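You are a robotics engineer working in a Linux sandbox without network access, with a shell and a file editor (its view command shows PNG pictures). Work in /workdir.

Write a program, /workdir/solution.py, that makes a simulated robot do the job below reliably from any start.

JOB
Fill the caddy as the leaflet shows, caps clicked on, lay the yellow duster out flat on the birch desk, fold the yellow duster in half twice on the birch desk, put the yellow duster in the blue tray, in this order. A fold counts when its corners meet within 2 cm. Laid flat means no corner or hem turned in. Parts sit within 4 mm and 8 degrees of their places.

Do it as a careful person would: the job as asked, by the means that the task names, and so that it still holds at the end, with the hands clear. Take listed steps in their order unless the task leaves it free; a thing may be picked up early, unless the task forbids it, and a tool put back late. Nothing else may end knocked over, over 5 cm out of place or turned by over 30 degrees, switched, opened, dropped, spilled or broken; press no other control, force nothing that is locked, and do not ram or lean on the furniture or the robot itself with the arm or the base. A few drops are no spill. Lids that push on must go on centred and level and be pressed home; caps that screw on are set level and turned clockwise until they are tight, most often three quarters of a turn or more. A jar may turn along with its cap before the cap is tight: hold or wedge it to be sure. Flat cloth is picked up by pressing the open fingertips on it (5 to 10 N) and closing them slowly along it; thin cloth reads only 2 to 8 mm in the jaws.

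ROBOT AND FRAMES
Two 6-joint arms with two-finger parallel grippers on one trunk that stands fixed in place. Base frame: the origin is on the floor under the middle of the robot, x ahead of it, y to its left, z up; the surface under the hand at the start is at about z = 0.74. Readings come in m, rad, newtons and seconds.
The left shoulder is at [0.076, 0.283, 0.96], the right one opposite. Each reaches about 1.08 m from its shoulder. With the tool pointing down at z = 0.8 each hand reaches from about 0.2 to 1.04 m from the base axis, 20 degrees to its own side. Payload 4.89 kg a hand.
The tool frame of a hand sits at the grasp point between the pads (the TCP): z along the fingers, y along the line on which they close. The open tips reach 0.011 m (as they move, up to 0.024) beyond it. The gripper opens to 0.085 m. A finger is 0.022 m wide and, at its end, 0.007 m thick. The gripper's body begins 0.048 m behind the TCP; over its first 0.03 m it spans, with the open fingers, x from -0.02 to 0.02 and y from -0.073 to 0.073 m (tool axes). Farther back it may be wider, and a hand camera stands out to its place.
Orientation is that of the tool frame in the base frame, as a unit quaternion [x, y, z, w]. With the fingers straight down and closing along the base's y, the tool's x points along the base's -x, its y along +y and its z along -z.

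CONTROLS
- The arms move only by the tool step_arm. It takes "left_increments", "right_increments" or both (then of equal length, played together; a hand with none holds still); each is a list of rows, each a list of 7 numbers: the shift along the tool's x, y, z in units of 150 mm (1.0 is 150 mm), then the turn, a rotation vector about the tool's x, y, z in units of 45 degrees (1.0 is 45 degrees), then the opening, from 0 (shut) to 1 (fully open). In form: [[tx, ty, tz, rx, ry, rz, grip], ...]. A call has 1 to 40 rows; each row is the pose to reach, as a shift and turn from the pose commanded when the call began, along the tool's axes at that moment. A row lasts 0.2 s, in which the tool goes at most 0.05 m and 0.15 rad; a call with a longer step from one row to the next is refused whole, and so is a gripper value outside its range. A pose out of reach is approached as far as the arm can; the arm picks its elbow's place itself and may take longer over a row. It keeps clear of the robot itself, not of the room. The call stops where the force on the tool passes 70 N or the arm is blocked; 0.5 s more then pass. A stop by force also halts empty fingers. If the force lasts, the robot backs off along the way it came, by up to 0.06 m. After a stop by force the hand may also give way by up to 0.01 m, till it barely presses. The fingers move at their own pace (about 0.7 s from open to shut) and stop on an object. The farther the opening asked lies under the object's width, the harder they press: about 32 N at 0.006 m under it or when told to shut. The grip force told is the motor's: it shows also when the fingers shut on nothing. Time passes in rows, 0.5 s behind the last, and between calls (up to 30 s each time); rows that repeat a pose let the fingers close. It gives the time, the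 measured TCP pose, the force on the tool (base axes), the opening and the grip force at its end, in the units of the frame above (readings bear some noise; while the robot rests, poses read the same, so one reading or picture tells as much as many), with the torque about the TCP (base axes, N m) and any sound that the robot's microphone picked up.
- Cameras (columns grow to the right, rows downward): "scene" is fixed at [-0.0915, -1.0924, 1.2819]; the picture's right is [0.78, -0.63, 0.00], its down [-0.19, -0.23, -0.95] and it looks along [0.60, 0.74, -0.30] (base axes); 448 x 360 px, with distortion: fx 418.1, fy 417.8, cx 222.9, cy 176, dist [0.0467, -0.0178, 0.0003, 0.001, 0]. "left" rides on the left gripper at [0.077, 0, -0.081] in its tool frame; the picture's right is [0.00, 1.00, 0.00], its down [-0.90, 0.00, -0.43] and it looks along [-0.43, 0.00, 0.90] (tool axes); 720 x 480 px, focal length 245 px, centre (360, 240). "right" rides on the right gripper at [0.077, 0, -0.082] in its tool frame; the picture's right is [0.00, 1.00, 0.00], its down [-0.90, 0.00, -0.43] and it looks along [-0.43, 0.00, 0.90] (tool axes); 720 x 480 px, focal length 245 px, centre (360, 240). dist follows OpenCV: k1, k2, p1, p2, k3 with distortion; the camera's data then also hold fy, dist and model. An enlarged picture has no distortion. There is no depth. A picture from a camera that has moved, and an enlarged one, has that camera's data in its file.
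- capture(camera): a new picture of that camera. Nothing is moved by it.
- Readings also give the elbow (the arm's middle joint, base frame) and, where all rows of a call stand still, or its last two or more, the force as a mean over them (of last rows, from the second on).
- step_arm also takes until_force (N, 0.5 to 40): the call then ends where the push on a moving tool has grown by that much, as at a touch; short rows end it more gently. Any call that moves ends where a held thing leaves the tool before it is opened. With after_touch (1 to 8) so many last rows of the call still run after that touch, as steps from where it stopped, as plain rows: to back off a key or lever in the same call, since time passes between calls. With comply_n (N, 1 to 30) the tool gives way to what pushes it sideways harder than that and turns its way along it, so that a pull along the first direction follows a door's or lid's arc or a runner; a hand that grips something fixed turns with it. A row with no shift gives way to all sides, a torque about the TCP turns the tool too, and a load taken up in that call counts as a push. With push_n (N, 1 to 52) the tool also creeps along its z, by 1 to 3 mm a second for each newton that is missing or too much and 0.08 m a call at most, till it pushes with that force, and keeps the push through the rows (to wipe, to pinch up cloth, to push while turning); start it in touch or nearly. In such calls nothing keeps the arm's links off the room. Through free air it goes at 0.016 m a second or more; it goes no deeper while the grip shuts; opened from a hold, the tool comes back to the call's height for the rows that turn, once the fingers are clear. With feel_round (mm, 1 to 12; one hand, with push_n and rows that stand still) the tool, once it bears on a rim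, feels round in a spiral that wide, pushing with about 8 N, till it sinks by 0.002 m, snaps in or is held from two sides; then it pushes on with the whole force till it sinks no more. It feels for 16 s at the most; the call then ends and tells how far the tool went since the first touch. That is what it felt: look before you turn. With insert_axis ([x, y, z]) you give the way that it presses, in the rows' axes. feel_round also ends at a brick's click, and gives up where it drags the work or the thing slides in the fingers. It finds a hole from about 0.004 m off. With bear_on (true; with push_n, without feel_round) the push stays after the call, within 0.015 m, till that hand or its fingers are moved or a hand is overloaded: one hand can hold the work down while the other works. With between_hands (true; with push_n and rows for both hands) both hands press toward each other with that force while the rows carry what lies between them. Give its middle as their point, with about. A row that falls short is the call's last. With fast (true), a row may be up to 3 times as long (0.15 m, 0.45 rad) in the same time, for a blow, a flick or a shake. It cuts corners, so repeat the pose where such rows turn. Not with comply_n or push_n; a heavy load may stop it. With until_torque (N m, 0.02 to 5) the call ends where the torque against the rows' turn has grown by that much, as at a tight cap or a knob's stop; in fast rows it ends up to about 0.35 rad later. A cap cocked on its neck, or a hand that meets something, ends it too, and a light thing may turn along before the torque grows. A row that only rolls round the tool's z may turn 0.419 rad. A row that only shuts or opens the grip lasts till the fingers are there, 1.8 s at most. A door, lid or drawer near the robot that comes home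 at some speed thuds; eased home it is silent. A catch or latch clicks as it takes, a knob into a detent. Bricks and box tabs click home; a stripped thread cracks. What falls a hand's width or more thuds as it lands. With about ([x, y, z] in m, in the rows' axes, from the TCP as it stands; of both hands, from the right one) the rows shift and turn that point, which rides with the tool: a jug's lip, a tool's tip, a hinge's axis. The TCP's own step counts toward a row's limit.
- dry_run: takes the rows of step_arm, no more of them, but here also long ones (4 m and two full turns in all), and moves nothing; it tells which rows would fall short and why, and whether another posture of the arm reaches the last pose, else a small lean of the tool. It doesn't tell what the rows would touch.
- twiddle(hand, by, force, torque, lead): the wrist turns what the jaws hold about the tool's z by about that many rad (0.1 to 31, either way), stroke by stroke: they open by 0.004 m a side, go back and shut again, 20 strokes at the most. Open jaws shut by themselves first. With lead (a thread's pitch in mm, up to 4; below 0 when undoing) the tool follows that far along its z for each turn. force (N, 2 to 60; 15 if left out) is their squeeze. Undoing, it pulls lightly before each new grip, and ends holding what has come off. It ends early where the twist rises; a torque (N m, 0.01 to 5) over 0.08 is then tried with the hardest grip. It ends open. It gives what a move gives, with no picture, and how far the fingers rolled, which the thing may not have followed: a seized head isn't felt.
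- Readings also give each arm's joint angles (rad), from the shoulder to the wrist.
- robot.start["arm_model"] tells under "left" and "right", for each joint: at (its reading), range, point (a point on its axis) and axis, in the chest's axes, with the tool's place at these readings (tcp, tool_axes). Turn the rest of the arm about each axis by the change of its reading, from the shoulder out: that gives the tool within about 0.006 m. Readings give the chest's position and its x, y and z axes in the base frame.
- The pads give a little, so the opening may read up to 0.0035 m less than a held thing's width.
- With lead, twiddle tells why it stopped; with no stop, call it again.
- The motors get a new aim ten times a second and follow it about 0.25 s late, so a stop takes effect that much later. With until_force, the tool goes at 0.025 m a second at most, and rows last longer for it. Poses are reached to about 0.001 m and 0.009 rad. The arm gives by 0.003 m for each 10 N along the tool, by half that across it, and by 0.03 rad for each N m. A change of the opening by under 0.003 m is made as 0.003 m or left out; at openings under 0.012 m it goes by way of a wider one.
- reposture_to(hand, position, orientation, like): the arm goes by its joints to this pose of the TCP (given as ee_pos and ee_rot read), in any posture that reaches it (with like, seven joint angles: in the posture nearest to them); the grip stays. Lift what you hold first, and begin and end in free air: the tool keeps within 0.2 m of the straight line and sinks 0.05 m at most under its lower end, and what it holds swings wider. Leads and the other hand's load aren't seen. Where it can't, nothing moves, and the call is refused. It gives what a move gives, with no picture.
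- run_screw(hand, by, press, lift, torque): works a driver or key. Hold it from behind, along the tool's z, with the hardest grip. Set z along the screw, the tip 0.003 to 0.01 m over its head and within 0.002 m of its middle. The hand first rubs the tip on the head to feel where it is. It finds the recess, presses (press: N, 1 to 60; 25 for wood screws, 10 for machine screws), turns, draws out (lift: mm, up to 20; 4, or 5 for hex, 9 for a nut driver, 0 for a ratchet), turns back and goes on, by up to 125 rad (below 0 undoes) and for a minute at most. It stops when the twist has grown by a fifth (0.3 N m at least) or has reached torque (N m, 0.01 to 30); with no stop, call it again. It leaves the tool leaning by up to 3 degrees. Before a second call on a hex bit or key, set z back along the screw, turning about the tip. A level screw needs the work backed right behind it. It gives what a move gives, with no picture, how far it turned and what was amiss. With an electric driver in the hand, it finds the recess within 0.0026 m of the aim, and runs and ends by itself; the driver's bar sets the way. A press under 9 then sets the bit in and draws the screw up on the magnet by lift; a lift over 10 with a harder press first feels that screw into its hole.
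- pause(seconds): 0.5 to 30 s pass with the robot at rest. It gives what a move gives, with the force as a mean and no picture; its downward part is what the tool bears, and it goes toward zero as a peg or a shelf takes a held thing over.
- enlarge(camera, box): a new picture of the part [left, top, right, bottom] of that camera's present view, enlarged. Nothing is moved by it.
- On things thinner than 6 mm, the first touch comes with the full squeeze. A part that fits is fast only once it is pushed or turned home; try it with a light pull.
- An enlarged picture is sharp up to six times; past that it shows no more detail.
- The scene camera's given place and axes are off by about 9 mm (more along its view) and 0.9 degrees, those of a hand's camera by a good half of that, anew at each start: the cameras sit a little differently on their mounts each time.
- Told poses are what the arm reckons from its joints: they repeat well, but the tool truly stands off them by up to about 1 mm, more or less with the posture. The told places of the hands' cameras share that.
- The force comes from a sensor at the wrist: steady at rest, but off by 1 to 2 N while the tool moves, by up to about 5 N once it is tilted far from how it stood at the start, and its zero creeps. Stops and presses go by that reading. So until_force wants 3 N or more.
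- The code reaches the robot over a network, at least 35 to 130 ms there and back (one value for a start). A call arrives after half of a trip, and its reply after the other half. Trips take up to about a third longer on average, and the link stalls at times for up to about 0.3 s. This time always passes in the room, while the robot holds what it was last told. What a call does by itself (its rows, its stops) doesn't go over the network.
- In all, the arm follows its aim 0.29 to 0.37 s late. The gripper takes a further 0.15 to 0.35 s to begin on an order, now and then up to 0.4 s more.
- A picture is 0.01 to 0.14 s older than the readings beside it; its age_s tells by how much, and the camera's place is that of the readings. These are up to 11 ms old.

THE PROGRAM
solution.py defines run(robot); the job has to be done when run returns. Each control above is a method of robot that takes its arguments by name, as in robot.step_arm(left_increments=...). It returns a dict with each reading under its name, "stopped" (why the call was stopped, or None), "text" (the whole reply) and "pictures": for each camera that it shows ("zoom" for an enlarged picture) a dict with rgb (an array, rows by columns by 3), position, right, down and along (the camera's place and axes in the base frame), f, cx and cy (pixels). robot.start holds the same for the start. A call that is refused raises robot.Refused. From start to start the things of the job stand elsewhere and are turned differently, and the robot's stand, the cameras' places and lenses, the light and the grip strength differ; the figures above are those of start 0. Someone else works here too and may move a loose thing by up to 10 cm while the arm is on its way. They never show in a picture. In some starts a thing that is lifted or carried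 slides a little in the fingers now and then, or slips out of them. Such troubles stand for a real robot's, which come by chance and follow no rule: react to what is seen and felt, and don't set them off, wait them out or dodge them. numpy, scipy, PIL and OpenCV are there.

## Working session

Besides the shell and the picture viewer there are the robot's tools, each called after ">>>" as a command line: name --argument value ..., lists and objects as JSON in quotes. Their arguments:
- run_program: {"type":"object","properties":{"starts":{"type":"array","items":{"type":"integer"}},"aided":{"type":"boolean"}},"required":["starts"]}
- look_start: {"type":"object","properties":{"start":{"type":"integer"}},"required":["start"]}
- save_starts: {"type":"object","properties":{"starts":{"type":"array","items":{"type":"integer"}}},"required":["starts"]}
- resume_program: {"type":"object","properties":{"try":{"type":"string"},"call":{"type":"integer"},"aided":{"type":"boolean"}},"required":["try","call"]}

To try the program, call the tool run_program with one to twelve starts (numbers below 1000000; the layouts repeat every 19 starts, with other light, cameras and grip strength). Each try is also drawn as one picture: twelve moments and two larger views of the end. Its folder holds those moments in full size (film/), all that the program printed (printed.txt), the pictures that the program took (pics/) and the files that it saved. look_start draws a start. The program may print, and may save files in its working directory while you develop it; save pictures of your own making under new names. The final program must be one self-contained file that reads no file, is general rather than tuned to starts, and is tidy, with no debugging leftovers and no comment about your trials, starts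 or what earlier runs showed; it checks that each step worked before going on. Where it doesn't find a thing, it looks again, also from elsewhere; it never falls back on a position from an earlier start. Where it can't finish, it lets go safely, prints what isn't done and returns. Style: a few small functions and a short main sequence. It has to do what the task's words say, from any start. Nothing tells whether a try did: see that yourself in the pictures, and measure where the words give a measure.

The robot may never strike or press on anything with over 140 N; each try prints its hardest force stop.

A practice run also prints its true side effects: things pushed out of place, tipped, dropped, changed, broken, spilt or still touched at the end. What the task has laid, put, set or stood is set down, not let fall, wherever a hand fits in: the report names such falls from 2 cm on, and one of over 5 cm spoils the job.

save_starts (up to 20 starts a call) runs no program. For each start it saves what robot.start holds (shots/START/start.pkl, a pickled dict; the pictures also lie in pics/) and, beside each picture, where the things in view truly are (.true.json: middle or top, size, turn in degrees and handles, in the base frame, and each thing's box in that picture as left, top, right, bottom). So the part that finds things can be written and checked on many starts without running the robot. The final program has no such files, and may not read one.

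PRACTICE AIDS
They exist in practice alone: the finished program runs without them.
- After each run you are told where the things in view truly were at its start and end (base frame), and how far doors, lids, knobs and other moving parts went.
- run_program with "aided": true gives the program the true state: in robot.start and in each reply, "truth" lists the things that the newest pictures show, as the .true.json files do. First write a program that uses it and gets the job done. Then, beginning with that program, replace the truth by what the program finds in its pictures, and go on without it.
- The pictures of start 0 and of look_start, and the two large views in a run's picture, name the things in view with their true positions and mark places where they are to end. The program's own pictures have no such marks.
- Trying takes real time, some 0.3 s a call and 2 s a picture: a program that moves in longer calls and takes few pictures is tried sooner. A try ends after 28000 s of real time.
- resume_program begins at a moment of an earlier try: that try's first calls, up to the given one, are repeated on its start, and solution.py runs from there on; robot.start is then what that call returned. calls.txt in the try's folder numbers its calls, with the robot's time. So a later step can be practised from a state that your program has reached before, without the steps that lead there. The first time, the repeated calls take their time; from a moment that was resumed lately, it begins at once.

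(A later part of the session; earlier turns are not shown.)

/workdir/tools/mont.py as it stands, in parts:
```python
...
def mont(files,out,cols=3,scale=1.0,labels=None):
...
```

```bash
cd /workdir; cat src/cloth0.py src/clothx.py src/e3.py src/e4.py; cat tools/common.py tools/mont.py tools/truth.py
```

```text
from scipy import ndimage
def chroma(rgb):
    im=cv2.GaussianBlur(rgb.astype(np.float32),(0,0),0.8)+4
    L=np.log(im); a=L[...,0]-L[...,1]; b=L[...,2]-L[...,1]
    m=(a>0.0)&(a<0.3)&(b<-0.12)&(b>-0.45)&(im[...,1]>90)
    return a-np.median(a[m]),b-np.median(b[m]),im[...,1]/np.median(im[...,1][m])
def outline(pic):
    a,b,v=chroma(pic['rgb'])
    m=((-b-1.5*a>0.24)&(np.abs(a)<0.25)&(b<-0.2)&(v>0.1)).astype(np.uint8)
    m=cv2.morphologyEx(m,cv2.MORPH_OPEN,np.ones((3,3),np.uint8)); m=cv2.morphologyEx(m,cv2.MORPH_CLOSE,np.ones((5,5),np.uint8))
    c=max(cv2.findContours(m,cv2.RETR_EXTERNAL,cv2.CHAIN_APPROX_NONE)[0],key=cv2.contourArea)[:,0].astype(float)
    P=on_plane(pic,c+0.5,DESK+0.003)[:,:2]; P=ndimage.gaussian_filter1d(P,1.0,axis=0,mode='wrap')
    if cv2.contourArea(P.astype(np.float32),True)<0: P=P[::-1]
    P=np.vstack([P,P[:1]]); s=np.r_[0,np.cumsum(np.linalg.norm(np.diff(P,axis=0),axis=1))]; t=np.arange(0,s[-1],0.002)
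    return np.c_[np.interp(t,s,P[:,0]),np.interp(t,s,P[:,1])]
def unit(v): return v/np.linalg.norm(v,axis=-1,keepdims=True)
def tips(P,k=15):
    u=unit(np.roll(P,-k,0)-P); w=unit(np.roll(P,k,0)-P)
    ang=np.arctan2(u[:,0]*w[:,1]-u[:,1]*w[:,0],(u*w).sum(1))%(2*np.pi)
    idx=np.where((ang==ndimage.minimum_filter1d(ang,15,mode='wrap'))&(ang<np.radians(150)))[0]
    return [dict(p=P[i],v=unit(u[i]+w[i]),angle=np.degrees(ang[i])) for i in idx]
def wrap(a,c=0): return (a-c+np.pi/2)%np.pi-np.pi/2+c
def own(b): return np.array(b.thing('yellow duster')['own_corners'])
def look(b,tag,xc=0.66,yc=0.03):
    b.move(right=[but(b.aim['right'],z=max(0.83,b.aim['right'][2])),pose(xc-0.02,yc,1.14)],left=[but(b.aim['left'],z=max(0.83,b.aim['left'][2])),pose(0.55,yc+0.42,1.1)])
    pic=b.zoom('right',[150,10,570,290]); P=outline(pic)
    d=b.thing('yellow duster'); print('LOOK',tag,'call',b.n,d['own_corners'],d['lies_open'],d['top_z'],'area',round(cv2.contourArea(P.astype(np.float32))/0.1225,3))
    im=pic['rgb'][:,:,::-1].copy()
    for i,c in enumerate(d['own_corners']):
        u=project(pic,c)[0].astype(int); cv2.circle(im,tuple(u),2,(0,0,255),1); cv2.putText(im,str(i),tuple(u+8),0,0.5,(0,0,255),1)
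    cv2.imwrite(f'look{tag}.jpg',im); return pic
def pinch(b,Q,steps=(0.02,0.007,0),f=8,z=0.769):
    b.move(**{h:[but(q,z=0.86),but(q,z=z)] for h,q in Q.items()}); t=b.now['t']
    b.move(push_n=f,**{h:[b.aim[h]]*2+[but(b.aim[h],gap=g) for g in steps] for h in Q})
    print('pinch',round(b.now['t']-t,1),[(b.now[h+'_opening'],b.now[h+'_grasp_force'],b.now[h+'_ee_pos'][2],b.now[h+'_contact_force'][2]) for h in Q])
def pair(x,y,z,w,pitch=0,gap=0,yaw=0):
    return {h:pose(x,y+k*w,z,k*yaw,gap,(0,pitch)) for h,k in (('left',1),('right',-1))}
def both(b,W,**kw): return b.move(**{h:[q[h] for q in W] for h in ('left','right')},**kw)
def state(b,tag): print(tag,[(b.now[h+'_opening'],b.now[h+'_grasp_force'],b.now[h+'_contact_force']) for h in ('left','right')])
def pinch2(b,Q,f=8,mid=0.014):
    todo=dict(Q)
    for k in range(3):
        b.move(**{h:[but(q,z=0.80),but(q,z=0.7685)] for h,q in todo.items()}); t=b.now['t']
        b.move(push_n=f,**{h:[b.aim[h]]*2+[but(b.aim[h],gap=mid)] for h in todo}); t1=b.now['t']
        s1=[(b.now[h+'_opening'],b.now[h+'_grasp_force'],b.now[h+'_ee_pos'][2],b.now[h+'_contact_force'][2],b.now[h+'_torque'][:2]) for h in todo]
        b.move(**{h:[but(b.aim[h],dz=0.0005),but(b.aim[h],dz=0.0005,gap=0)] for h in todo})
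        print('pinch',round(t1-t,1),round(b.now['t']-t1,1),s1,[(b.now[h+'_opening'],b.now[h+'_grasp_force'],b.now[h+'_ee_pos'][2],b.now[h+'_contact_force'][2]) for h in todo])
        todo={h:but(q,gap=q[6]+0.008,yaw=q[5]+0.4) for h,q in todo.items() if b.now[h+'_opening']<0.0013}
        if not todo: return True
        b.move(**{h:[but(b.aim[h],z=0.78)] for h in todo})
def wrap(a,c=0): return (a-c+np.pi/2)%np.pi-np.pi/2+c
def pinch(b,grips,op):
    top={h:pose(*g[0],0.81,g[1],op) for h,g in grips.items()}
    b.move(**{h:[but(q,z=0.9),but(q,z=0.769)] for h,q in top.items()})
    b.move(push_n=8,**{h:[b.aim[h]]*3+[but(b.aim[h],gap=op/2),but(b.aim[h],gap=0)] for h in top})
def look(b,tag,xc,yc):
    b.move(right=[but(b.aim['right'],z=max(0.9,b.aim['right'][2])),pose(xc-0.02,yc,1.14)],left=[but(b.aim['left'],z=max(0.9,b.aim['left'][2])),pose(0.55,yc+0.42,1.1)])
    pic=b.zoom('right',[135,0,585,300]); P=outline(pic); T=tips(P)
    d=b.thing('yellow duster'); log('LOOK',tag,d['own_corners'],d['lies_open'],d['top_z'],'area',round(cv2.contourArea(P.astype(np.float32))/0.09,3))
    im=pic['rgb'][:,:,::-1].copy()
    for i,c in enumerate(d['own_corners']):
        u=project(pic,c)[0].astype(int); cv2.circle(im,tuple(u),5,(0,0,255),1); cv2.putText(im,str(i),tuple(u+6),0,0.5,(0,0,255),1)
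    b.im=im;b.pic=pic;b.tag=tag; cv2.imwrite(f'look{tag}.jpg',im)
    return P,T,d
def mark(b,t):
    u=project(b.pic,[[*t['p'],DESK],[*(t['p']+t['v']*0.03),DESK]]).astype(int); cv2.line(b.im,tuple(u[0]),tuple(u[1]),(255,0,0),2); cv2.imwrite(f'look{b.tag}.jpg',b.im)
def spot(t,mode,c=0):
    a=np.arctan2(t['v'][1],t['v'][0])
    return (t['p']+t['v']*0.022,wrap(a,c)) if mode==0 else (t['p']+t['v']*0.022,wrap(a+np.pi/2,c))
def single(b,t,mode,x0,yc):
    mark(b,t); pinch(b,{'right':spot(t,mode)},0.04); q=b.aim['right']
    b.move(right=[but(q,z=0.9),pose(x0-0.03,yc,1.16,0,0),pose(x0+0.45,yc-0.02,0.775,0,0)])
    q=b.aim['right']; b.move(right=[but(q,gap=0.05),but(q,z=0.85,gap=0.05)])
    return q[:2]
def double(b,s,t,mode,x0,yc):
    mark(b,s);mark(b,t)
    if s['p'][1]<t['p'][1]: s,t=t,s
    d=s['p']-t['p']; th=np.arctan2(d[1],d[0])-np.pi/2; th=(th+np.pi)%(2*np.pi)-np.pi
    G={'left':spot(s,mode,th*0.7),'right':spot(t,mode,th*0.7)}
    w=np.linalg.norm(G['left'][0]-G['right'][0])/2; m=(G['left'][0]+G['right'][0])/2
    b.move(right=[pose(*G['right'][0],1.0,G['right'][1]*0.5,0.04)],left=[but(b.aim['left'],gap=0.04)])
    pinch(b,G,0.04)
    def both(m,z,a,w): return {h:pose(*(m+k*w*np.array([-np.sin(a),np.cos(a)])),z,G[h][1]-th+a,0) for h,k in (('left',1),('right',-1))}
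    m1=np.array([x0+0.02,yc]); W=[both(m,0.85,th,w)]+[both(m+(m1-m)*f,0.85+0.25*min(1,f*1.5),th*(1-f),w) for f in (1/3,2/3,1)]
    ok=b.move(**{h:[q[h] for q in W] for h in G})
    b.move(step=0.006,until_force=3,**{h:[both(m1,1.1,0,max(w+0.02,0.15))[h]] for h in G})
    w=(b.aim['left'][1]-b.aim['right'][1])/2-0.003
    b.cap('scene'); log('HANG',b.thing('yellow duster'),w)
    W=[both(m1,1.06,0,w),both(m1+[0.33,0],0.79,0,w),both(m1+[0.40,0],0.772,0,w)]
    b.move(**{h:[q[h] for q in W] for h in G})
    b.move(**{h:[but(W[-1][h],gap=0.045),but(W[-1][h],gap=0.045,z=0.85)] for h in G})
    return [W[-1][h][:2] for h in G]
def survey(b,T):
    bd=np.array(T['bottle board']['centre']); cd=np.array(T['cleaning caddy']['centre'])
    c=(bd+cd)/2
    b.move(left=[pose(c[0]-0.02,c[1],1.08)],right=[pose(0.55,-0.3,1.1)]); p=b.cap('left'); zoom_at(b,'left',p,cd,0.16); zoom_at(b,'left',p,bd,0.25)
    for yaw,dy in ((1.4,-0.06),(-1.4,0.06)):
        b.move(left=[pose(c[0]-0.02,c[1]+dy,1.04,yaw)]); p=b.cap('left'); zoom_at(b,'left',p,cd,0.2); zoom_at(b,'left',p,bd,0.25)
def run(robot):
    b=Rig(robot); t0=time.time(); log('wall',t0%10000)
    T={t['name']:t for t in b.truth if 'centre' in t}
    mode=int(round(robot.start['left_ee_pos'][0]*1e3))%2; log('mode',mode)
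    survey(b,T)
    tr=T['blue tray']; a=np.radians(tr['yaw']); ylo=tr['centre'][1]+0.126*(abs(np.sin(a))+abs(np.cos(a)))
    yc=(ylo+T['bottle board']['centre'][1]-0.10)/2; x0=0.40 if T['bottle board']['centre'][0]<0.57 else 0.44; xc=x0+0.25
    P,Ts,d=look(b,0,xc,yc)
    single(b,min(Ts,key=lambda t:t['angle']),mode,x0,yc)
    P,Ts,d=look(b,1,xc,yc)
    e=single(b,min(Ts,key=lambda t:t['p'][0]),mode,x0,yc)
    P,Ts,d=look(b,2,xc,yc)
    c1=min(Ts,key=lambda t:np.linalg.norm(t['p']-e-[0.02,0])); far=max(Ts,key=lambda t:np.linalg.norm(t['p']-c1['p'])); ax=unit(far['p']-c1['p'])
    side=max([t for t in Ts if 0.2<np.linalg.norm(t['p']-c1['p'])<0.33] or [far],key=lambda t:abs(np.cross(np.r_[ax,0],np.r_[t['p']-c1['p'],0])[2]))
    keep=0 if c1['p'][1]>side['p'][1] else 1
    E=double(b,c1,side,mode,x0,yc)
    for k in (3,4):
        P,Ts,d=look(b,k,xc,yc)
        if d['lies_open']>0.9: break
        c1=min(Ts,key=lambda t:np.linalg.norm(t['p']-E[keep]-[0.015,0.015*(1-2*keep)]))
        tip=min([t for t in Ts if 0.2<np.linalg.norm(t['p']-c1['p'])<0.33] or Ts,key=lambda t:t['p'][0])
        keep=0 if c1['p'][1]>tip['p'][1] else 1
        E=double(b,c1,tip,mode,x0,yc)
    else: look(b,5,xc,yc)
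    log('wall',time.time()-t0)
def run(robot):
    b=Rig(robot); yc=0.03; C=own(b)
    Q={'left':pose(C[1][0]-0.012,C[1][1]-0.02,0,-0.785,0.04),'right':pose(C[0][0]-0.02,C[0][1]+0.02,0,0.785,0.04)}
    b.move(**{h:[but(q,z=0.86)] for h,q in Q.items()})
    pinch2(b,Q)
    w=(Q['left'][1]-Q['right'][1])/2; Y=-0.785
    both(b,[pair(0.78,yc,0.85,w,yaw=Y),pair(0.36,yc,1.13,w,yaw=Y)]); state(b,'up')
    both(b,[pair(0.36,yc,1.13,0.18,yaw=Y)],step=0.004,until_force=3); state(b,'taut')
    w=(b.aim['left'][1]-b.aim['right'][1])/2-0.003; print('w',w)
    b.zoom('scene',[200,0,448,200]); print(own(b).tolist())
    both(b,[pair(0.36,yc,1.08,w,yaw=Y),pair(0.70,yc,0.80,w,yaw=Y),pair(0.82,yc,0.770,w,yaw=Y)]); b.cap('left')
    both(b,[pair(0.82,yc,0.770,w,0,0.04,Y),pair(0.82,yc,0.83,w,0,0.04,Y)])
    look(b,0)
import json,cv2,numpy as np,glob,sys,pickle
sys.path.insert(0,'/workdir/tools')
from mont import mont
def load(f):
    j=json.load(open(f[:-4]+'.json')); p={k:(np.array(v) if isinstance(v,list) else v) for k,v in j.items()}
    p['rgb']=cv2.imread(f)[:,:,::-1].copy(); return p
import sys,cv2,numpy as np
def mont(files,out,cols=3,scale=1.0,labels=None):
    ims=[]
    for i,f in enumerate(files):
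        im=cv2.imread(f) if isinstance(f,str) else f.copy()
        im=cv2.resize(im,None,fx=scale,fy=scale,interpolation=cv2.INTER_AREA if scale<1 else cv2.INTER_CUBIC)
        lab=labels[i] if labels else (f[-28:] if isinstance(f,str) else str(i))
        cv2.putText(im,lab,(4,14),cv2.FONT_HERSHEY_SIMPLEX,0.45,(0,0,0),3);cv2.putText(im,lab,(4,14),cv2.FONT_HERSHEY_SIMPLEX,0.45,(255,255,255),1)
        ims.append(im)
    h=max(i.shape[0] for i in ims);w=max(i.shape[1] for i in ims)
    rows=(len(ims)+cols-1)//cols
    M=np.zeros((rows*h,cols*w,3),np.uint8)
    for i,im in enumerate(ims):
        M[i//cols*h:i//cols*h+im.shape[0],i%cols*w:i%cols*w+im.shape[1]]=im
    cv2.imwrite(out,M)
if __name__=='__main__':
    mont(sys.argv[4:],sys.argv[1],int(sys.argv[2]),float(sys.argv[3]))
import json,sys,glob,pickle
for s in range(19):
    seen={}
    for c in ['left','right','scene']:
        for t in json.load(open(f'shots/{s}/pics/000_{c}.true.json'))['things']:
            k=t['name']+('_top' if 'top' in t else '')
            seen.setdefault(k,t)
    st=pickle.load(open(f'shots/{s}/start.pkl','rb'))
    print('==',s, st['left_ee_pos'], st['right_ee_pos'], st['chest position'])
    for k,t in seen.items():
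        if 'corners' in t: print('  ',k,t['centre'],t['top_z'],t['lies_open'])
        elif 'top' in t: pass
        else: print('  ',k,t['centre'],t['size'],t['yaw'],t['tilt'],t['foot_top_z'])
```

View /workdir/start0/pics/000_scene.png

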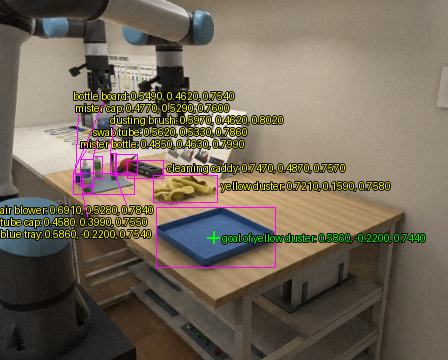

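```bash
cd /workdir; python3 tools/truth.py | head -60; ls runs/005_start0/pics; cat shots/0/pics/000_left.true.json | head -120
```

```text
== 0 [0.518, 0.3379, 1.0887] [0.5569, -0.0641, 1.0666] [0.0001, -0.0001, 0.9601]
   cleaning caddy [0.747, 0.487, 0.757] [0.196, 0.06, 0.034] -83.0 0 [0.74, 0.774]
   mister bottle [0.485, 0.463, 0.799] [0.037, 0.037, 0.106] -169.0 0 [0.746, 0.852]
   swab tube [0.562, 0.533, 0.786] [0.027, 0.027, 0.081] -172.0 0 [0.746, 0.827]
   dusting brush [0.597, 0.462, 0.802] [0.018, 0.018, 0.112] -90.0 0 [0.746, 0.858]
   air blower [0.691, 0.528, 0.784] [0.047, 0.047, 0.118] 111.0 57 [0.725, 0.843]
   mister cap [0.477, 0.529, 0.76] [0.026, 0.026, 0.028] -55.0 0 [0.746, 0.774]
   tube cap [0.458, 0.399, 0.755] [0.029, 0.029, 0.022] -103.0 21 [0.739, 0.772]
   yellow duster [0.721, 0.159, 0.758] 0.808 0.21
   blue tray [0.586, -0.22, 0.754] [0.252, 0.252, 0.028] -91.0 0 [0.74, 0.768]
   bottle board [0.549, 0.462, 0.754] [0.2, 0.17, 0.028] -90.0 0 [0.74, 0.768]
== 1 [0.496, 0.3311, 1.0537] [0.5531, -0.0923, 1.0027] [0.0001, 0.0002, 0.9599]
   cleaning caddy [0.796, 0.475, 0.757] [0.196, 0.06, 0.034] -72.0 0 [0.74, 0.774]
   mister bottle [0.634, 0.56, 0.799] [0.037, 0.037, 0.106] 68.0 0 [0.746, 0.852]
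   swab tube [0.689, 0.523, 0.786] [0.027, 0.027, 0.081] -56.0 0 [0.746, 0.827]
   dusting brush [0.657, 0.469, 0.802] [0.018, 0.018, 0.112] -92.0 0 [0.746, 0.858]
   air blower [0.537, 0.572, 0.805] [0.047, 0.047, 0.118] -168.0 0 [0.746, 0.864]
   mister cap [0.675, 0.427, 0.76] [0.026, 0.026, 0.028] -66.0 0 [0.746, 0.774]
   tube cap [0.573, 0.367, 0.756] [0.029, 0.029, 0.022] -76.0 24 [0.739, 0.773]
   yellow duster [0.79, 0.14, 0.76] 0.809 0.24
   blue tray [0.68, -0.245, 0.754] [0.252, 0.252, 0.028] -88.0 0 [0.74, 0.768]
   bottle board [0.609, 0.471, 0.754] [0.2, 0.17, 0.028] -92.0 0 [0.74, 0.768]
== 2 [0.556, 0.2348, 1.0214] [0.5402, -0.1487, 1.0248] [-0.0001, -0.0001, 0.9598]
   cleaning caddy [0.714, 0.375, 0.757] [0.196, 0.06, 0.034] -91.0 0 [0.74, 0.774]
   mister bottle [0.553, 0.541, 0.759] [0.037, 0.037, 0.106] 3.0 90 [0.735, 0.783]
   swab tube [0.559, 0.375, 0.786] [0.027, 0.027, 0.081] -78.0 0 [0.746, 0.827]
   dusting brush [0.597, 0.362, 0.802] [0.018, 0.018, 0.112] -90.0 0 [0.746, 0.858]
   air blower [0.505, 0.296, 0.805] [0.047, 0.047, 0.118] -90.0 0 [0.746, 0.864]
   mister cap [0.488, 0.411, 0.76] [0.026, 0.026, 0.028] -157.0 0 [0.746, 0.774]
   tube cap [0.468, 0.359, 0.757] [0.029, 0.029, 0.022] -62.0 0 [0.746, 0.768]
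   yellow duster [0.645, 0.056, 0.758] 0.8 0.21
   bottle board [0.549, 0.362, 0.754] [0.2, 0.17, 0.028] -90.0 0 [0.74, 0.768]
   blue tray [0.658, -0.371, 0.754] [0.252, 0.252, 0.028] -119.0 0 [0.74, 0.768]
== 3 [0.5059, 0.2421, 1.0377] [0.5512, -0.1009, 0.9967] [0.0001, 0.0001, 0.96]
   cleaning caddy [0.741, 0.479, 0.757] [0.196, 0.06, 0.034] -107.0 0 [0.74, 0.774]
   mister bottle [0.449, 0.586, 0.759] [0.037, 0.037, 0.106] 180.0 90 [0.733, 0.785]
   swab tube [0.597, 0.491, 0.786] [0.027, 0.027, 0.081] 134.0 0 [0.746, 0.827]
   dusting brush [0.592, 0.41, 0.802] [0.018, 0.018, 0.112] -91.0 0 [0.746, 0.858]
   air blower [0.462, 0.315, 0.805] [0.047, 0.047, 0.118] 16.0 0 [0.746, 0.864]
   mister cap [0.52, 0.437, 0.76] [0.026, 0.026, 0.028] 81.0 0 [0.746, 0.774]
   tube cap [0.467, 0.408, 0.757] [0.029, 0.029, 0.022] -17.0 0 [0.746, 0.768]
   yellow duster [0.657, 0.102, 0.759] 0.804 0.22
   blue tray [0.652, -0.296, 0.754] [0.252, 0.252, 0.028] -69.0 0 [0.74, 0.768]
   bottle board [0.544, 0.411, 0.754] [0.2, 0.17, 0.028] -91.0 0 [0.74, 0.768]
== 4 [0.5231, 0.3097, 1.0236] [0.5382, -0.1578, 1.0128] [0.0002, -0.0, 0.9599]
   cleaning caddy [0.754, 0.46, 0.757] [0.196, 0.06, 0.034] -87.0 0 [0.74, 0.774]
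   mister bottle [0.583, 0.513, 0.799] [0.037, 0.037, 0.106] -31.0 0 [0.746, 0.852]
   swab tube [0.525, 0.44, 0.786] [0.027, 0.027, 0.081] 86.0 0 [0.746, 0.827]
   dusting brush [0.596, 0.413, 0.802] [0.018, 0.018, 0.112] -93.0 0 [0.746, 0.858]
   air blower [0.502, 0.327, 0.805] [0.047, 0.047, 0.118] 85.0 0 [0.746, 0.864]
   mister cap [0.451, 0.425, 0.757] [0.026, 0.026, 0.028] 98.0 16 [0.739, 0.775]
   tube cap [0.511, 0.524, 0.755] [0.029, 0.029, 0.022] 24.0 21 [0.738, 0.772]
   yellow duster [0.727, 0.098, 0.76] 0.797 0.23
   bottle board [0.548, 0.416, 0.754] [0.2, 0.17, 0.028] -93.0 0 [0.74, 0.768]
   blue tray [0.598, -0.281, 0.754] [0.252, 0.252, 0.028] -97.0 0 [0.74, 0.768]
== 5 [0.5867, 0.293, 0.9908] [0.6567, -0.2032, 0.9928] [0.0001, -0.0001, 0.9599]
   cleaning caddy [0.732, 0.457, 0.757] [0.196, 0.06, 0.034] -76.0 0 [0.74, 0.774]
   mister bottle [0.69, 0.358, 0.773] [0.037, 0.037, 0.106] 84.0 72 [0.737, 0.809]
   swab tube [0.544, 0.493, 0.786] [0.027, 0.027, 0.081] 141.0 0 [0.746, 0.827]
   dusting brush [0.591, 0.414, 0.802] [0.018, 0.018, 0.112] -90.0 0 [0.746, 0.858]
000_left.json
000_left.png
000_right.json
000_right.png
000_scene.json
000_scene.png
002_left.json
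002_left.png
003_zoom.json
003_zoom.png
004_zoom.json
004_zoom.png
006_left.json
006_left.png
007_zoom.json
007_zoom.png
008_zoom.json
008_zoom.png
011_left.json
011_left.png
012_zoom.json
012_zoom.png
013_zoom.json
013_zoom.png
015_zoom.json
015_zoom.png
023_zoom.json
023_zoom.png
031_zoom.json
031_zoom.png
043_scene.json
043_scene.png
048_zoom.json
048_zoom.png
057_scene.json
057_scene.png
062_zoom.json
062_zoom.png
070_scene.json
070_scene.png
075_zoom.json
075_zoom.png
{"time_s": 0.0, "things": [{"name": "cleaning caddy", "centre": [0.747, 0.487, 0.757], "size": [0.196, 0.06, 0.034], "yaw": -83.0, "tilt": 0, "foot_top_z": [0.74, 0.774], "box": [381, 267, 483, 309]}, {"name": "mister bottle", "centre": [0.485, 0.463, 0.799], "size": [0.037, 0.037, 0.106], "yaw": -169.0, "tilt": 0, "foot_top_z": [0.746, 0.852], "box": [423, 142, 463, 175]}, {"name": "swab tube", "centre": [0.562, 0.533, 0.786], "size": [0.027, 0.027, 0.081], "yaw": -172.0, "tilt": 0, "foot_top_z": [0.746, 0.827], "box": [460, 193, 497, 222]}, {"name": "dusting brush", "centre": [0.597, 0.462, 0.802], "size": [0.018, 0.018, 0.112], "yaw": -90.0, "tilt": 0, "foot_top_z": [0.746, 0.858], "box": [424, 219, 449, 250]}, {"name": "air blower", "centre": [0.691, 0.528, 0.784], "size": [0.047, 0.047, 0.118], "yaw": 111.0, "tilt": 57, "foot_top_z": [0.725, 0.843], "box": [446, 241, 473, 296]}, {"name": "mister cap", "centre": [0.477, 0.529, 0.76], "size": [0.026, 0.026, 0.028], "yaw": -55.0, "tilt": 0, "foot_top_z": [0.746, 0.774], "box": [467, 141, 491, 160]}, {"name": "tube cap", "centre": [0.458, 0.399, 0.755], "size": [0.029, 0.029, 0.022], "yaw": -103.0, "tilt": 21, "foot_top_z": [0.739, 0.772], "box": [387, 125, 408, 148]}, {"name": "yellow duster", "centre": [0.721, 0.159, 0.758], "corners": [[0.61, 0.173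, 0.753], [0.637, 0.092, 0.757], [0.834, 0.077, 0.742], [0.784, 0.23, 0.749]], "top_z": 0.808, "own_corners": [[0.677, 0.141, 0.741], [0.635, 0.211, 0.764], [0.811, 0.152, 0.744], [0.834, 0.077, 0.742]], "lies_open": 0.21, "box": [223, 225, 316, 314]}, {"name": "blue tray", "top": [0.586, -0.22, 0.744], "size": [0.246, 0.246], "yaw": -91.0}, {"name": "blue tray", "centre": [0.586, -0.22, 0.754], "size": [0.252, 0.252, 0.028], "yaw": -91.0, "tilt": 0, "foot_top_z": [0.74, 0.768], "box": [0, 135, 144, 276]}, {"name": "bottle board", "centre": [0.549, 0.462, 0.754], "size": [0.2, 0.17, 0.028], "yaw": -90.0, "tilt": 0, "foot_top_z": [0.74, 0.768], "box": [370, 140, 497, 237]}]}Traceback (most recent call last):
  File "/workdir/tools/truth.py", line 13, in <module>
    else: print('  ',k,t['centre'],t['size'],t['yaw'],t['tilt'],t['foot_top_z'])
          ~~~~~^^^^^^^^^^^^^^^^^^^^^^^^^^^^^^^^^^^^^^^^^^^^^^^^^^^^^^^^^^^^^^^^^
BrokenPipeError: [Errno 32] Broken pipe
```

```bash
cd /workdir; ls runs/002_start2/pics view; python3 tools/mont.py view/m.png 3 0.66 $(ls runs/002_start2/pics/*zoom.png | head -12)
```

```text
runs/002_start2/pics:
000_left.json
000_left.png
000_right.json
000_right.png
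000_scene.json
000_scene.png
002_left.json
002_left.png
003_zoom.json
003_zoom.png
006_left.json
006_left.png
007_zoom.json
007_zoom.png
008_zoom.json
008_zoom.png
010_zoom.json
010_zoom.png

view:
a.png
b.png
```

View /workdir/view/m.png

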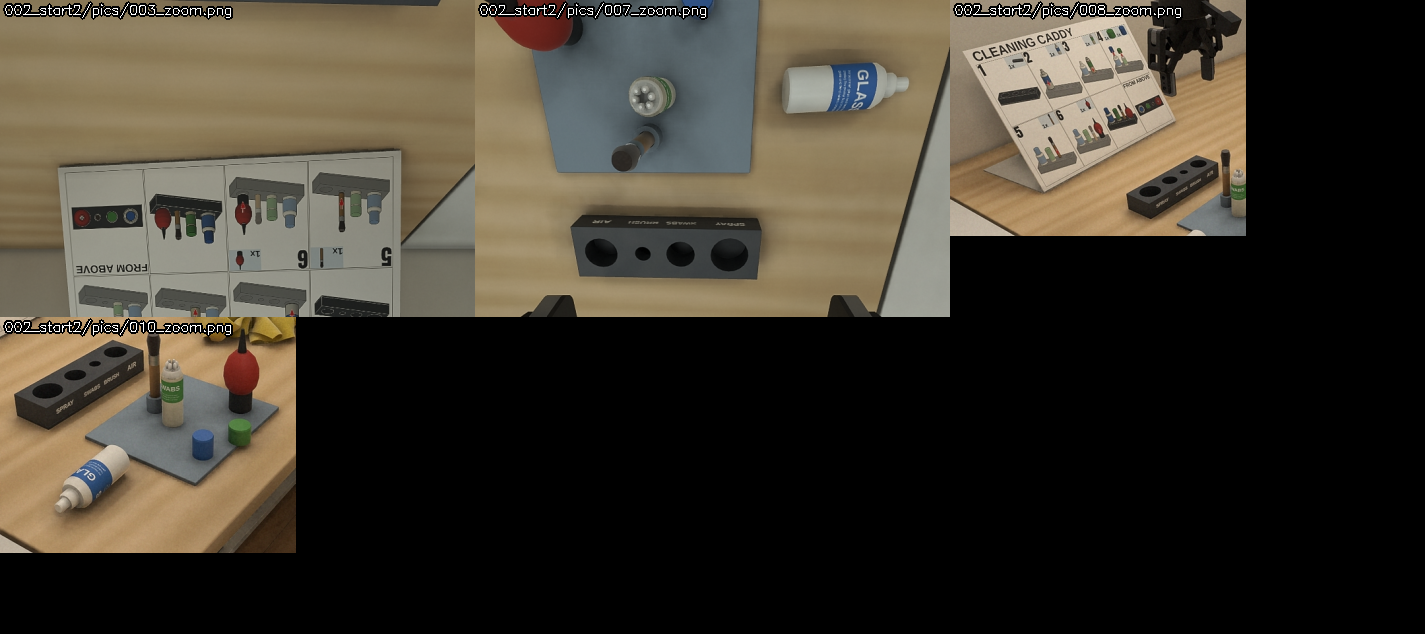

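```bash
cd /workdir; python3 tools/mont.py view/m.png 2 1.0 runs/005_start0/pics/00{2_left,3_zoom,4_zoom,7_zoom}.png runs/005_start0/pics/0{08,13}_zoom.png; python3 tools/mont.py view/a.png 1 3 runs/002_start2/pics/010_zoom.png
```

```text
(no output)
```

View /workdir/view/m.png

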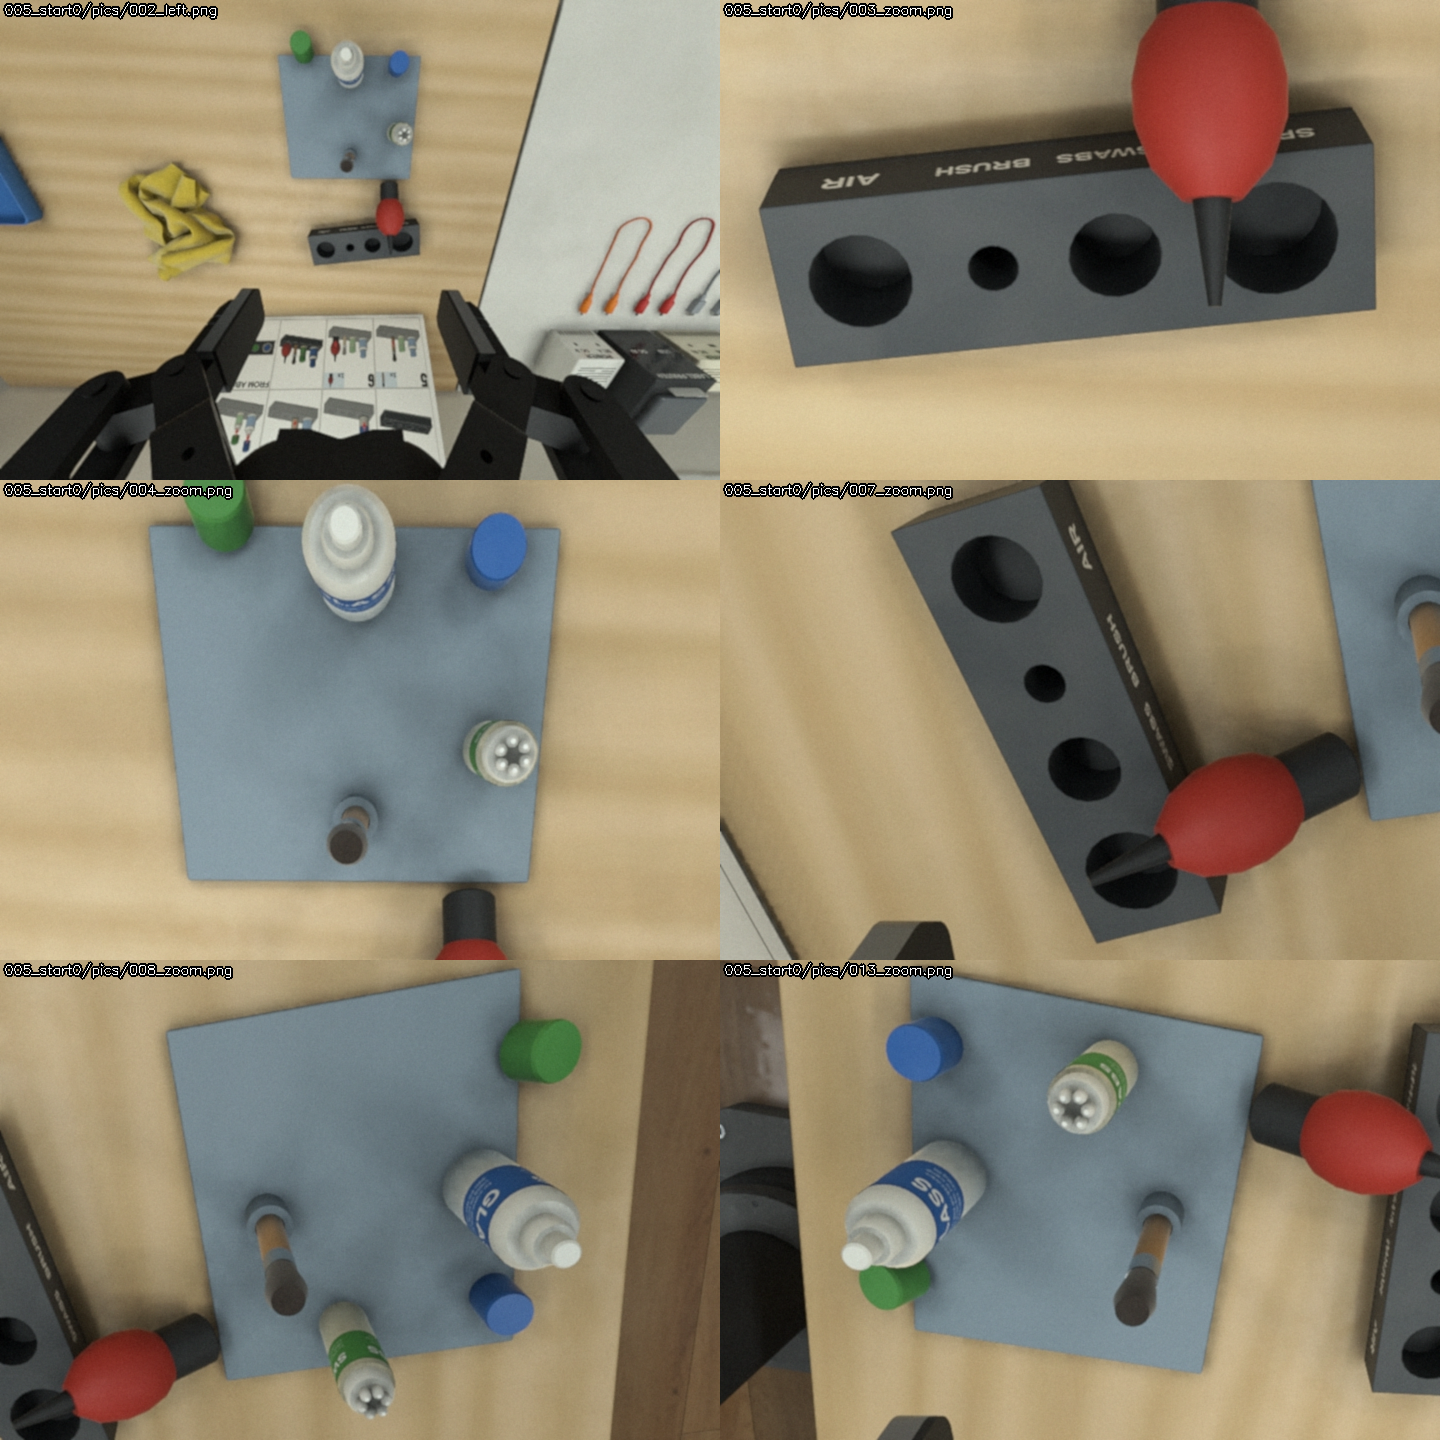

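View /workdir/view/a.png

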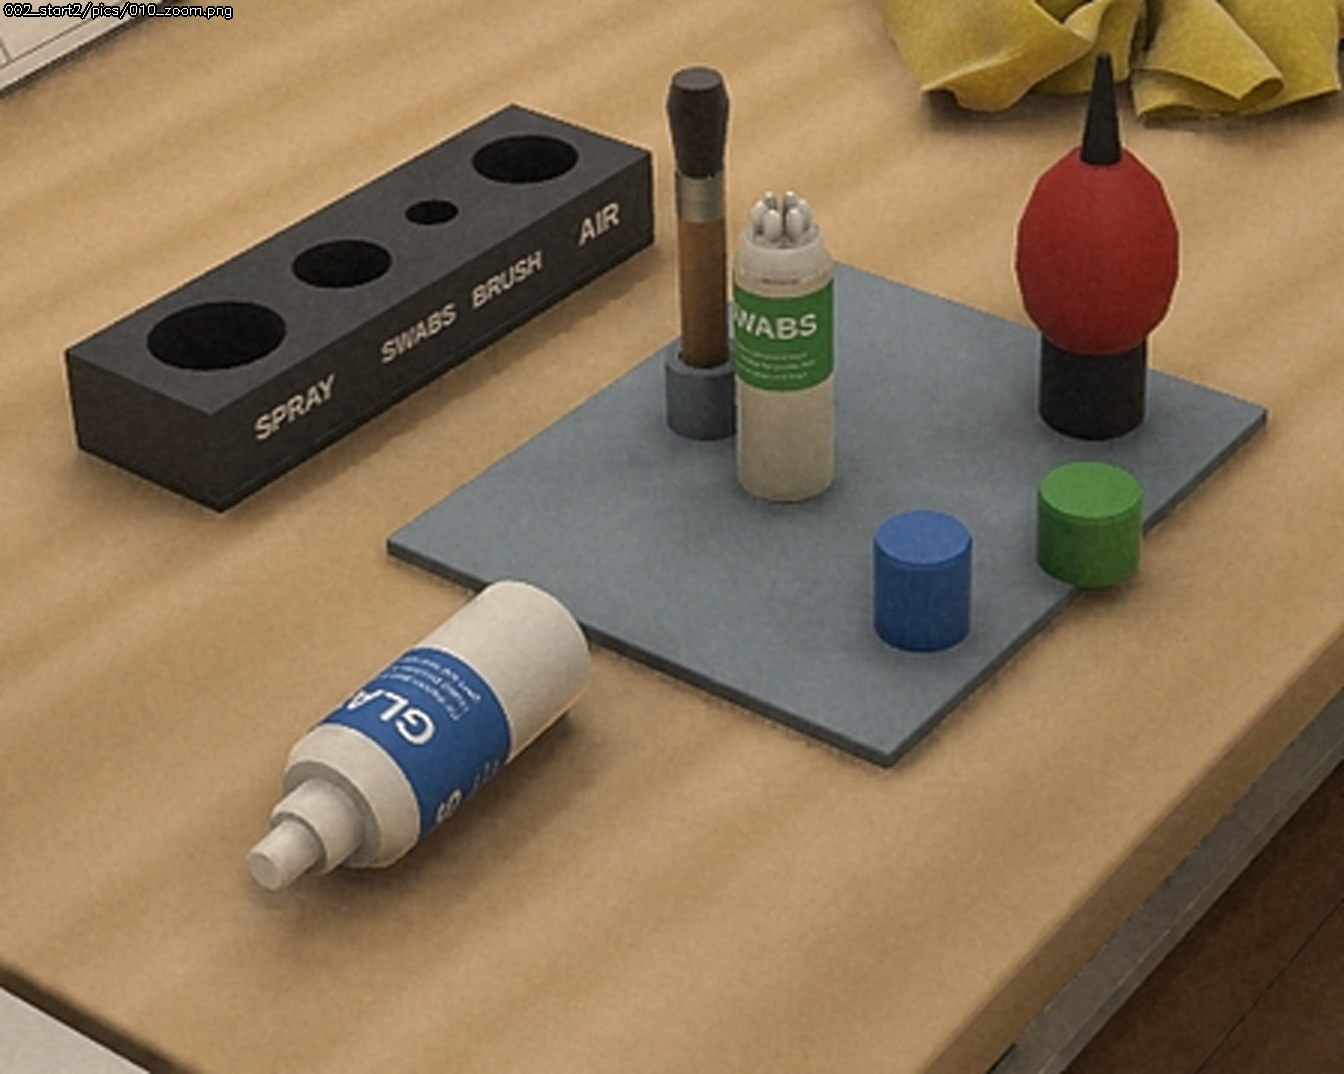

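```bash
cd /workdir; python3 - <<'E'
import sys,glob,cv2
sys.path.insert(0,'tools')
from mont import mont
ims=[];labs=[]
for s in (0,1,3,6,9,16):
    for k in range(6):
        im=cv2.imread(f'runs/005_start{s}/look{k}.jpg')
        if im is None: im=ims[-1]*0; ims.append(im)
        else: ims.append(im[20:440,130:590])
        labs.append(f'{s}/{k}')
mont(ims,'view/m.png',6,0.6,labs)
E
grep -h "gf=" runs/005_start6/log.txt | cut -c1-220 | sed -n 20,50p
```

```text
#27 t=49.2 re=3 r n=6 aim=[0.859, 0.006, 1.0, 0.0, 0.0, 0.113, 0.04] d=[-45.1, 3.8, 26.5] F=[0.1, 0.0, 0.3] op=0.0403 gf=0.0 ['right hand out of reach, approached as far as the arm can: row 5 (row 5: joint 3 at its end (
#28 t=52.8 re=6 l n=13 aim=[0.481, 0.09, 0.769, 0.0, 0.0, -0.432, 0.04] d=[-1.8, -0.7, 0.7] F=[0.2, -0.3, 0.8] op=0.04 gf=0.0 
#28 t=52.8 re=6 r n=13 aim=[0.859, 0.006, 0.769, 0.0, 0.0, 0.227, 0.04] d=[0.1, -1.3, 0.0] F=[0.6, -0.1, 0.2] op=0.0403 gf=0.1 
#29 t=60.3 re=50 l n=5 aim=[0.481, 0.09, 0.769, 0.0, 0.0, -0.432, 0.0] d=[-0.4, -1.0, -3.3] F=[2.0, 0.1, 6.7] op=0.0023 gf=14.4 
#29 t=60.3 re=50 r n=5 aim=[0.859, 0.006, 0.769, 0.0, 0.0, 0.227, 0.0] d=[0.9, -0.5, -3.0] F=[0.2, 1.0, 8.0] op=0.0043 gf=8.6 
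#30 t=64.3 re=26 l n=16 aim=[0.42, 0.226, 1.1, 0.0, 0.0, -1.795, 0.0] d=[1.6, 0.7, -3.1] F=[-0.1, 0.1, 0.6] op=0.0023 gf=14.5 
#30 t=64.3 re=26 r n=16 aim=[0.42, -0.161, 1.1, 0.0, 0.0, -1.136, 0.0] d=[1.4, -1.1, -3.5] F=[0.0, 0.5, -0.2] op=0.0043 gf=9.0 
#31 t=65.8 re=8 l n=4 aim=[0.42, 0.246, 1.1, 0.0, 0.0, -1.795, 0.0] d=[1.7, 0.2, -3.4] F=[0.0, -1.5, 0.4] op=0.0023 gf=14.5 
#31 t=65.8 re=8 r n=4 aim=[0.42, -0.181, 1.1, 0.0, 0.0, -1.136, 0.0] d=[1.8, -0.9, -2.5] F=[-0.3, 2.1, -0.6] op=0.0043 gf=8.7 
#33 t=69.3 re=24 l n=13 aim=[0.82, 0.243, 0.772, 0.0, 0.0, -1.795, 0.0] d=[-1.0, -0.5, -5.9] F=[-0.7, -0.8, 3.7] op=0.0023 gf=14.2 
#33 t=69.3 re=24 r n=13 aim=[0.82, -0.178, 0.772, 0.0, 0.0, -1.136, 0.0] d=[0.2, -0.5, -3.8] F=[-0.8, 0.6, 1.2] op=0.0043 gf=8.2 
#34 t=71.2 re=14 l n=3 aim=[0.82, 0.243, 0.85, 0.0, 0.0, -1.795, 0.045] d=[-0.6, -0.2, -6.8] F=[-0.2, 0.1, 0.0] op=0.0452 gf=0.0 
#34 t=71.2 re=14 r n=3 aim=[0.82, -0.178, 0.85, 0.0, 0.0, -1.136, 0.045] d=[0.5, -0.3, -4.0] F=[-0.3, -0.1, -0.6] op=0.0452 gf=0.1 
#35 t=75.0 re=6 l n=15 aim=[0.55, 0.453, 1.1, 0.0, 0.0, -0.0, 0.085] d=[2.1, 1.1, -4.9] F=[-0.3, -0.2, 0.1] op=0.0851 gf=0.0 
#35 t=75.0 re=6 r n=15 aim=[0.63, 0.033, 1.14, 0.0, 0.0, 0.0, 0.085] d=[0.7, 0.4, -4.3] F=[-0.5, 0.1, -0.6] op=0.0851 gf=0.1 
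#37 t=77.3 re=3 l n=4 aim=[0.55, 0.453, 1.1, 0.0, 0.0, -0.0, 0.04] d=[2.4, 0.5, -4.3] F=[0.2, -0.8, 0.0] op=0.04 gf=0.0 
#37 t=77.3 re=3 r n=4 aim=[0.593, 0.029, 1.0, 0.0, 0.0, -0.028, 0.04] d=[0.1, -1.0, -3.6] F=[-0.2, -0.1, 0.4] op=0.0396 gf=0.1 
#38 t=80.5 re=6 l n=12 aim=[0.82, 0.23, 0.769, 0.0, 0.0, 0.929, 0.04] d=[-0.2, -0.3, -5.2] F=[-0.2, 0.2, 2.7] op=0.04 gf=0.0 
#38 t=80.5 re=6 r n=12 aim=[0.593, 0.029, 0.769, 0.0, 0.0, -0.056, 0.04] d=[-0.6, -1.5, -4.2] F=[0.2, 0.7, 0.0] op=0.0396 gf=0.2 
#39 t=88.0 re=48 l n=5 aim=[0.82, 0.23, 0.769, 0.0, 0.0, 0.929, 0.0] d=[0.2, -0.6, -3.6] F=[0.1, -1.2, 7.7] op=0.0029 gf=6.7 
#39 t=88.0 re=48 r n=5 aim=[0.593, 0.029, 0.769, 0.0, 0.0, -0.056, 0.0] d=[0.1, -1.8, -3.4] F=[0.5, 0.1, 7.8] op=0.0029 gf=11.4 
#40 t=91.8 re=23 l n=15 aim=[0.42, 0.184, 1.1, 0.0, 0.0, 1.809, 0.0] d=[0.6, -1.5, -3.0] F=[-0.1, -0.1, 0.1] op=0.0029 gf=7.8 
#40 t=91.8 re=23 r n=15 aim=[0.42, -0.119, 1.1, 0.0, 0.0, 0.823, 0.0] d=[-0.7, 2.3, -3.1] F=[0.0, 0.3, -0.2] op=0.0029 gf=10.6 
#41 t=93.1 re=7 l n=4 aim=[0.42, 0.204, 1.1, 0.0, 0.0, 1.809, 0.0] d=[0.9, -15.4, -2.6] F=[0.2, -0.4, -0.3] op=0.0029 gf=6.4 ['stopped in row 4 (left hand): the force on the tool changed by as much as was asked; the comm
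#41 t=93.1 re=7 r n=4 aim=[0.42, -0.139, 1.1, 0.0, 0.0, 0.823, 0.0] d=[0.1, 16.1, -3.6] F=[0.4, 0.8, -0.4] op=0.0029 gf=11.2 ['stopped in row 4 (left hand): the force on the tool changed by as much as was asked; the comm
#43 t=96.5 re=27 l n=13 aim=[0.82, 0.185, 0.772, 0.0, 0.0, 1.809, 0.0] d=[0.7, 2.6, -0.1] F=[-0.1, 0.0, 0.0] op=0.0029 gf=7.0 
#43 t=96.5 re=27 r n=13 aim=[0.82, -0.12, 0.772, 0.0, 0.0, 0.823, 0.0] d=[-0.9, -0.5, 0.5] F=[0.1, 0.4, 0.0] op=0.0029 gf=10.7 
#44 t=98.7 re=12 l n=3 aim=[0.82, 0.185, 0.85, 0.0, 0.0, 1.809, 0.045] d=[-0.0, 2.0, 0.6] F=[0.6, 0.3, 0.1] op=0.0455 gf=0.1 
#44 t=98.7 re=12 r n=3 aim=[0.82, -0.12, 0.85, 0.0, 0.0, 0.823, 0.045] d=[-0.6, -0.3, -0.1] F=[-0.3, 0.1, -0.4] op=0.0455 gf=0.2 
#45 t=102.5 re=5 l n=15 aim=[0.55, 0.453, 1.1, 0.0, 0.0, 0.0, 0.085] d=[-0.9, 0.4, 1.4] F=[0.0, -0.3, 0.1] op=0.0851 gf=0.0 
#45 t=102.5 re=5 r n=15 aim=[0.63, 0.033, 1.14, 0.0, 0.0, 0.0, 0.085] d=[-0.4, 0.1, -0.6] F=[0.2, 0.4, -0.7] op=0.0851 gf=0.1 
```

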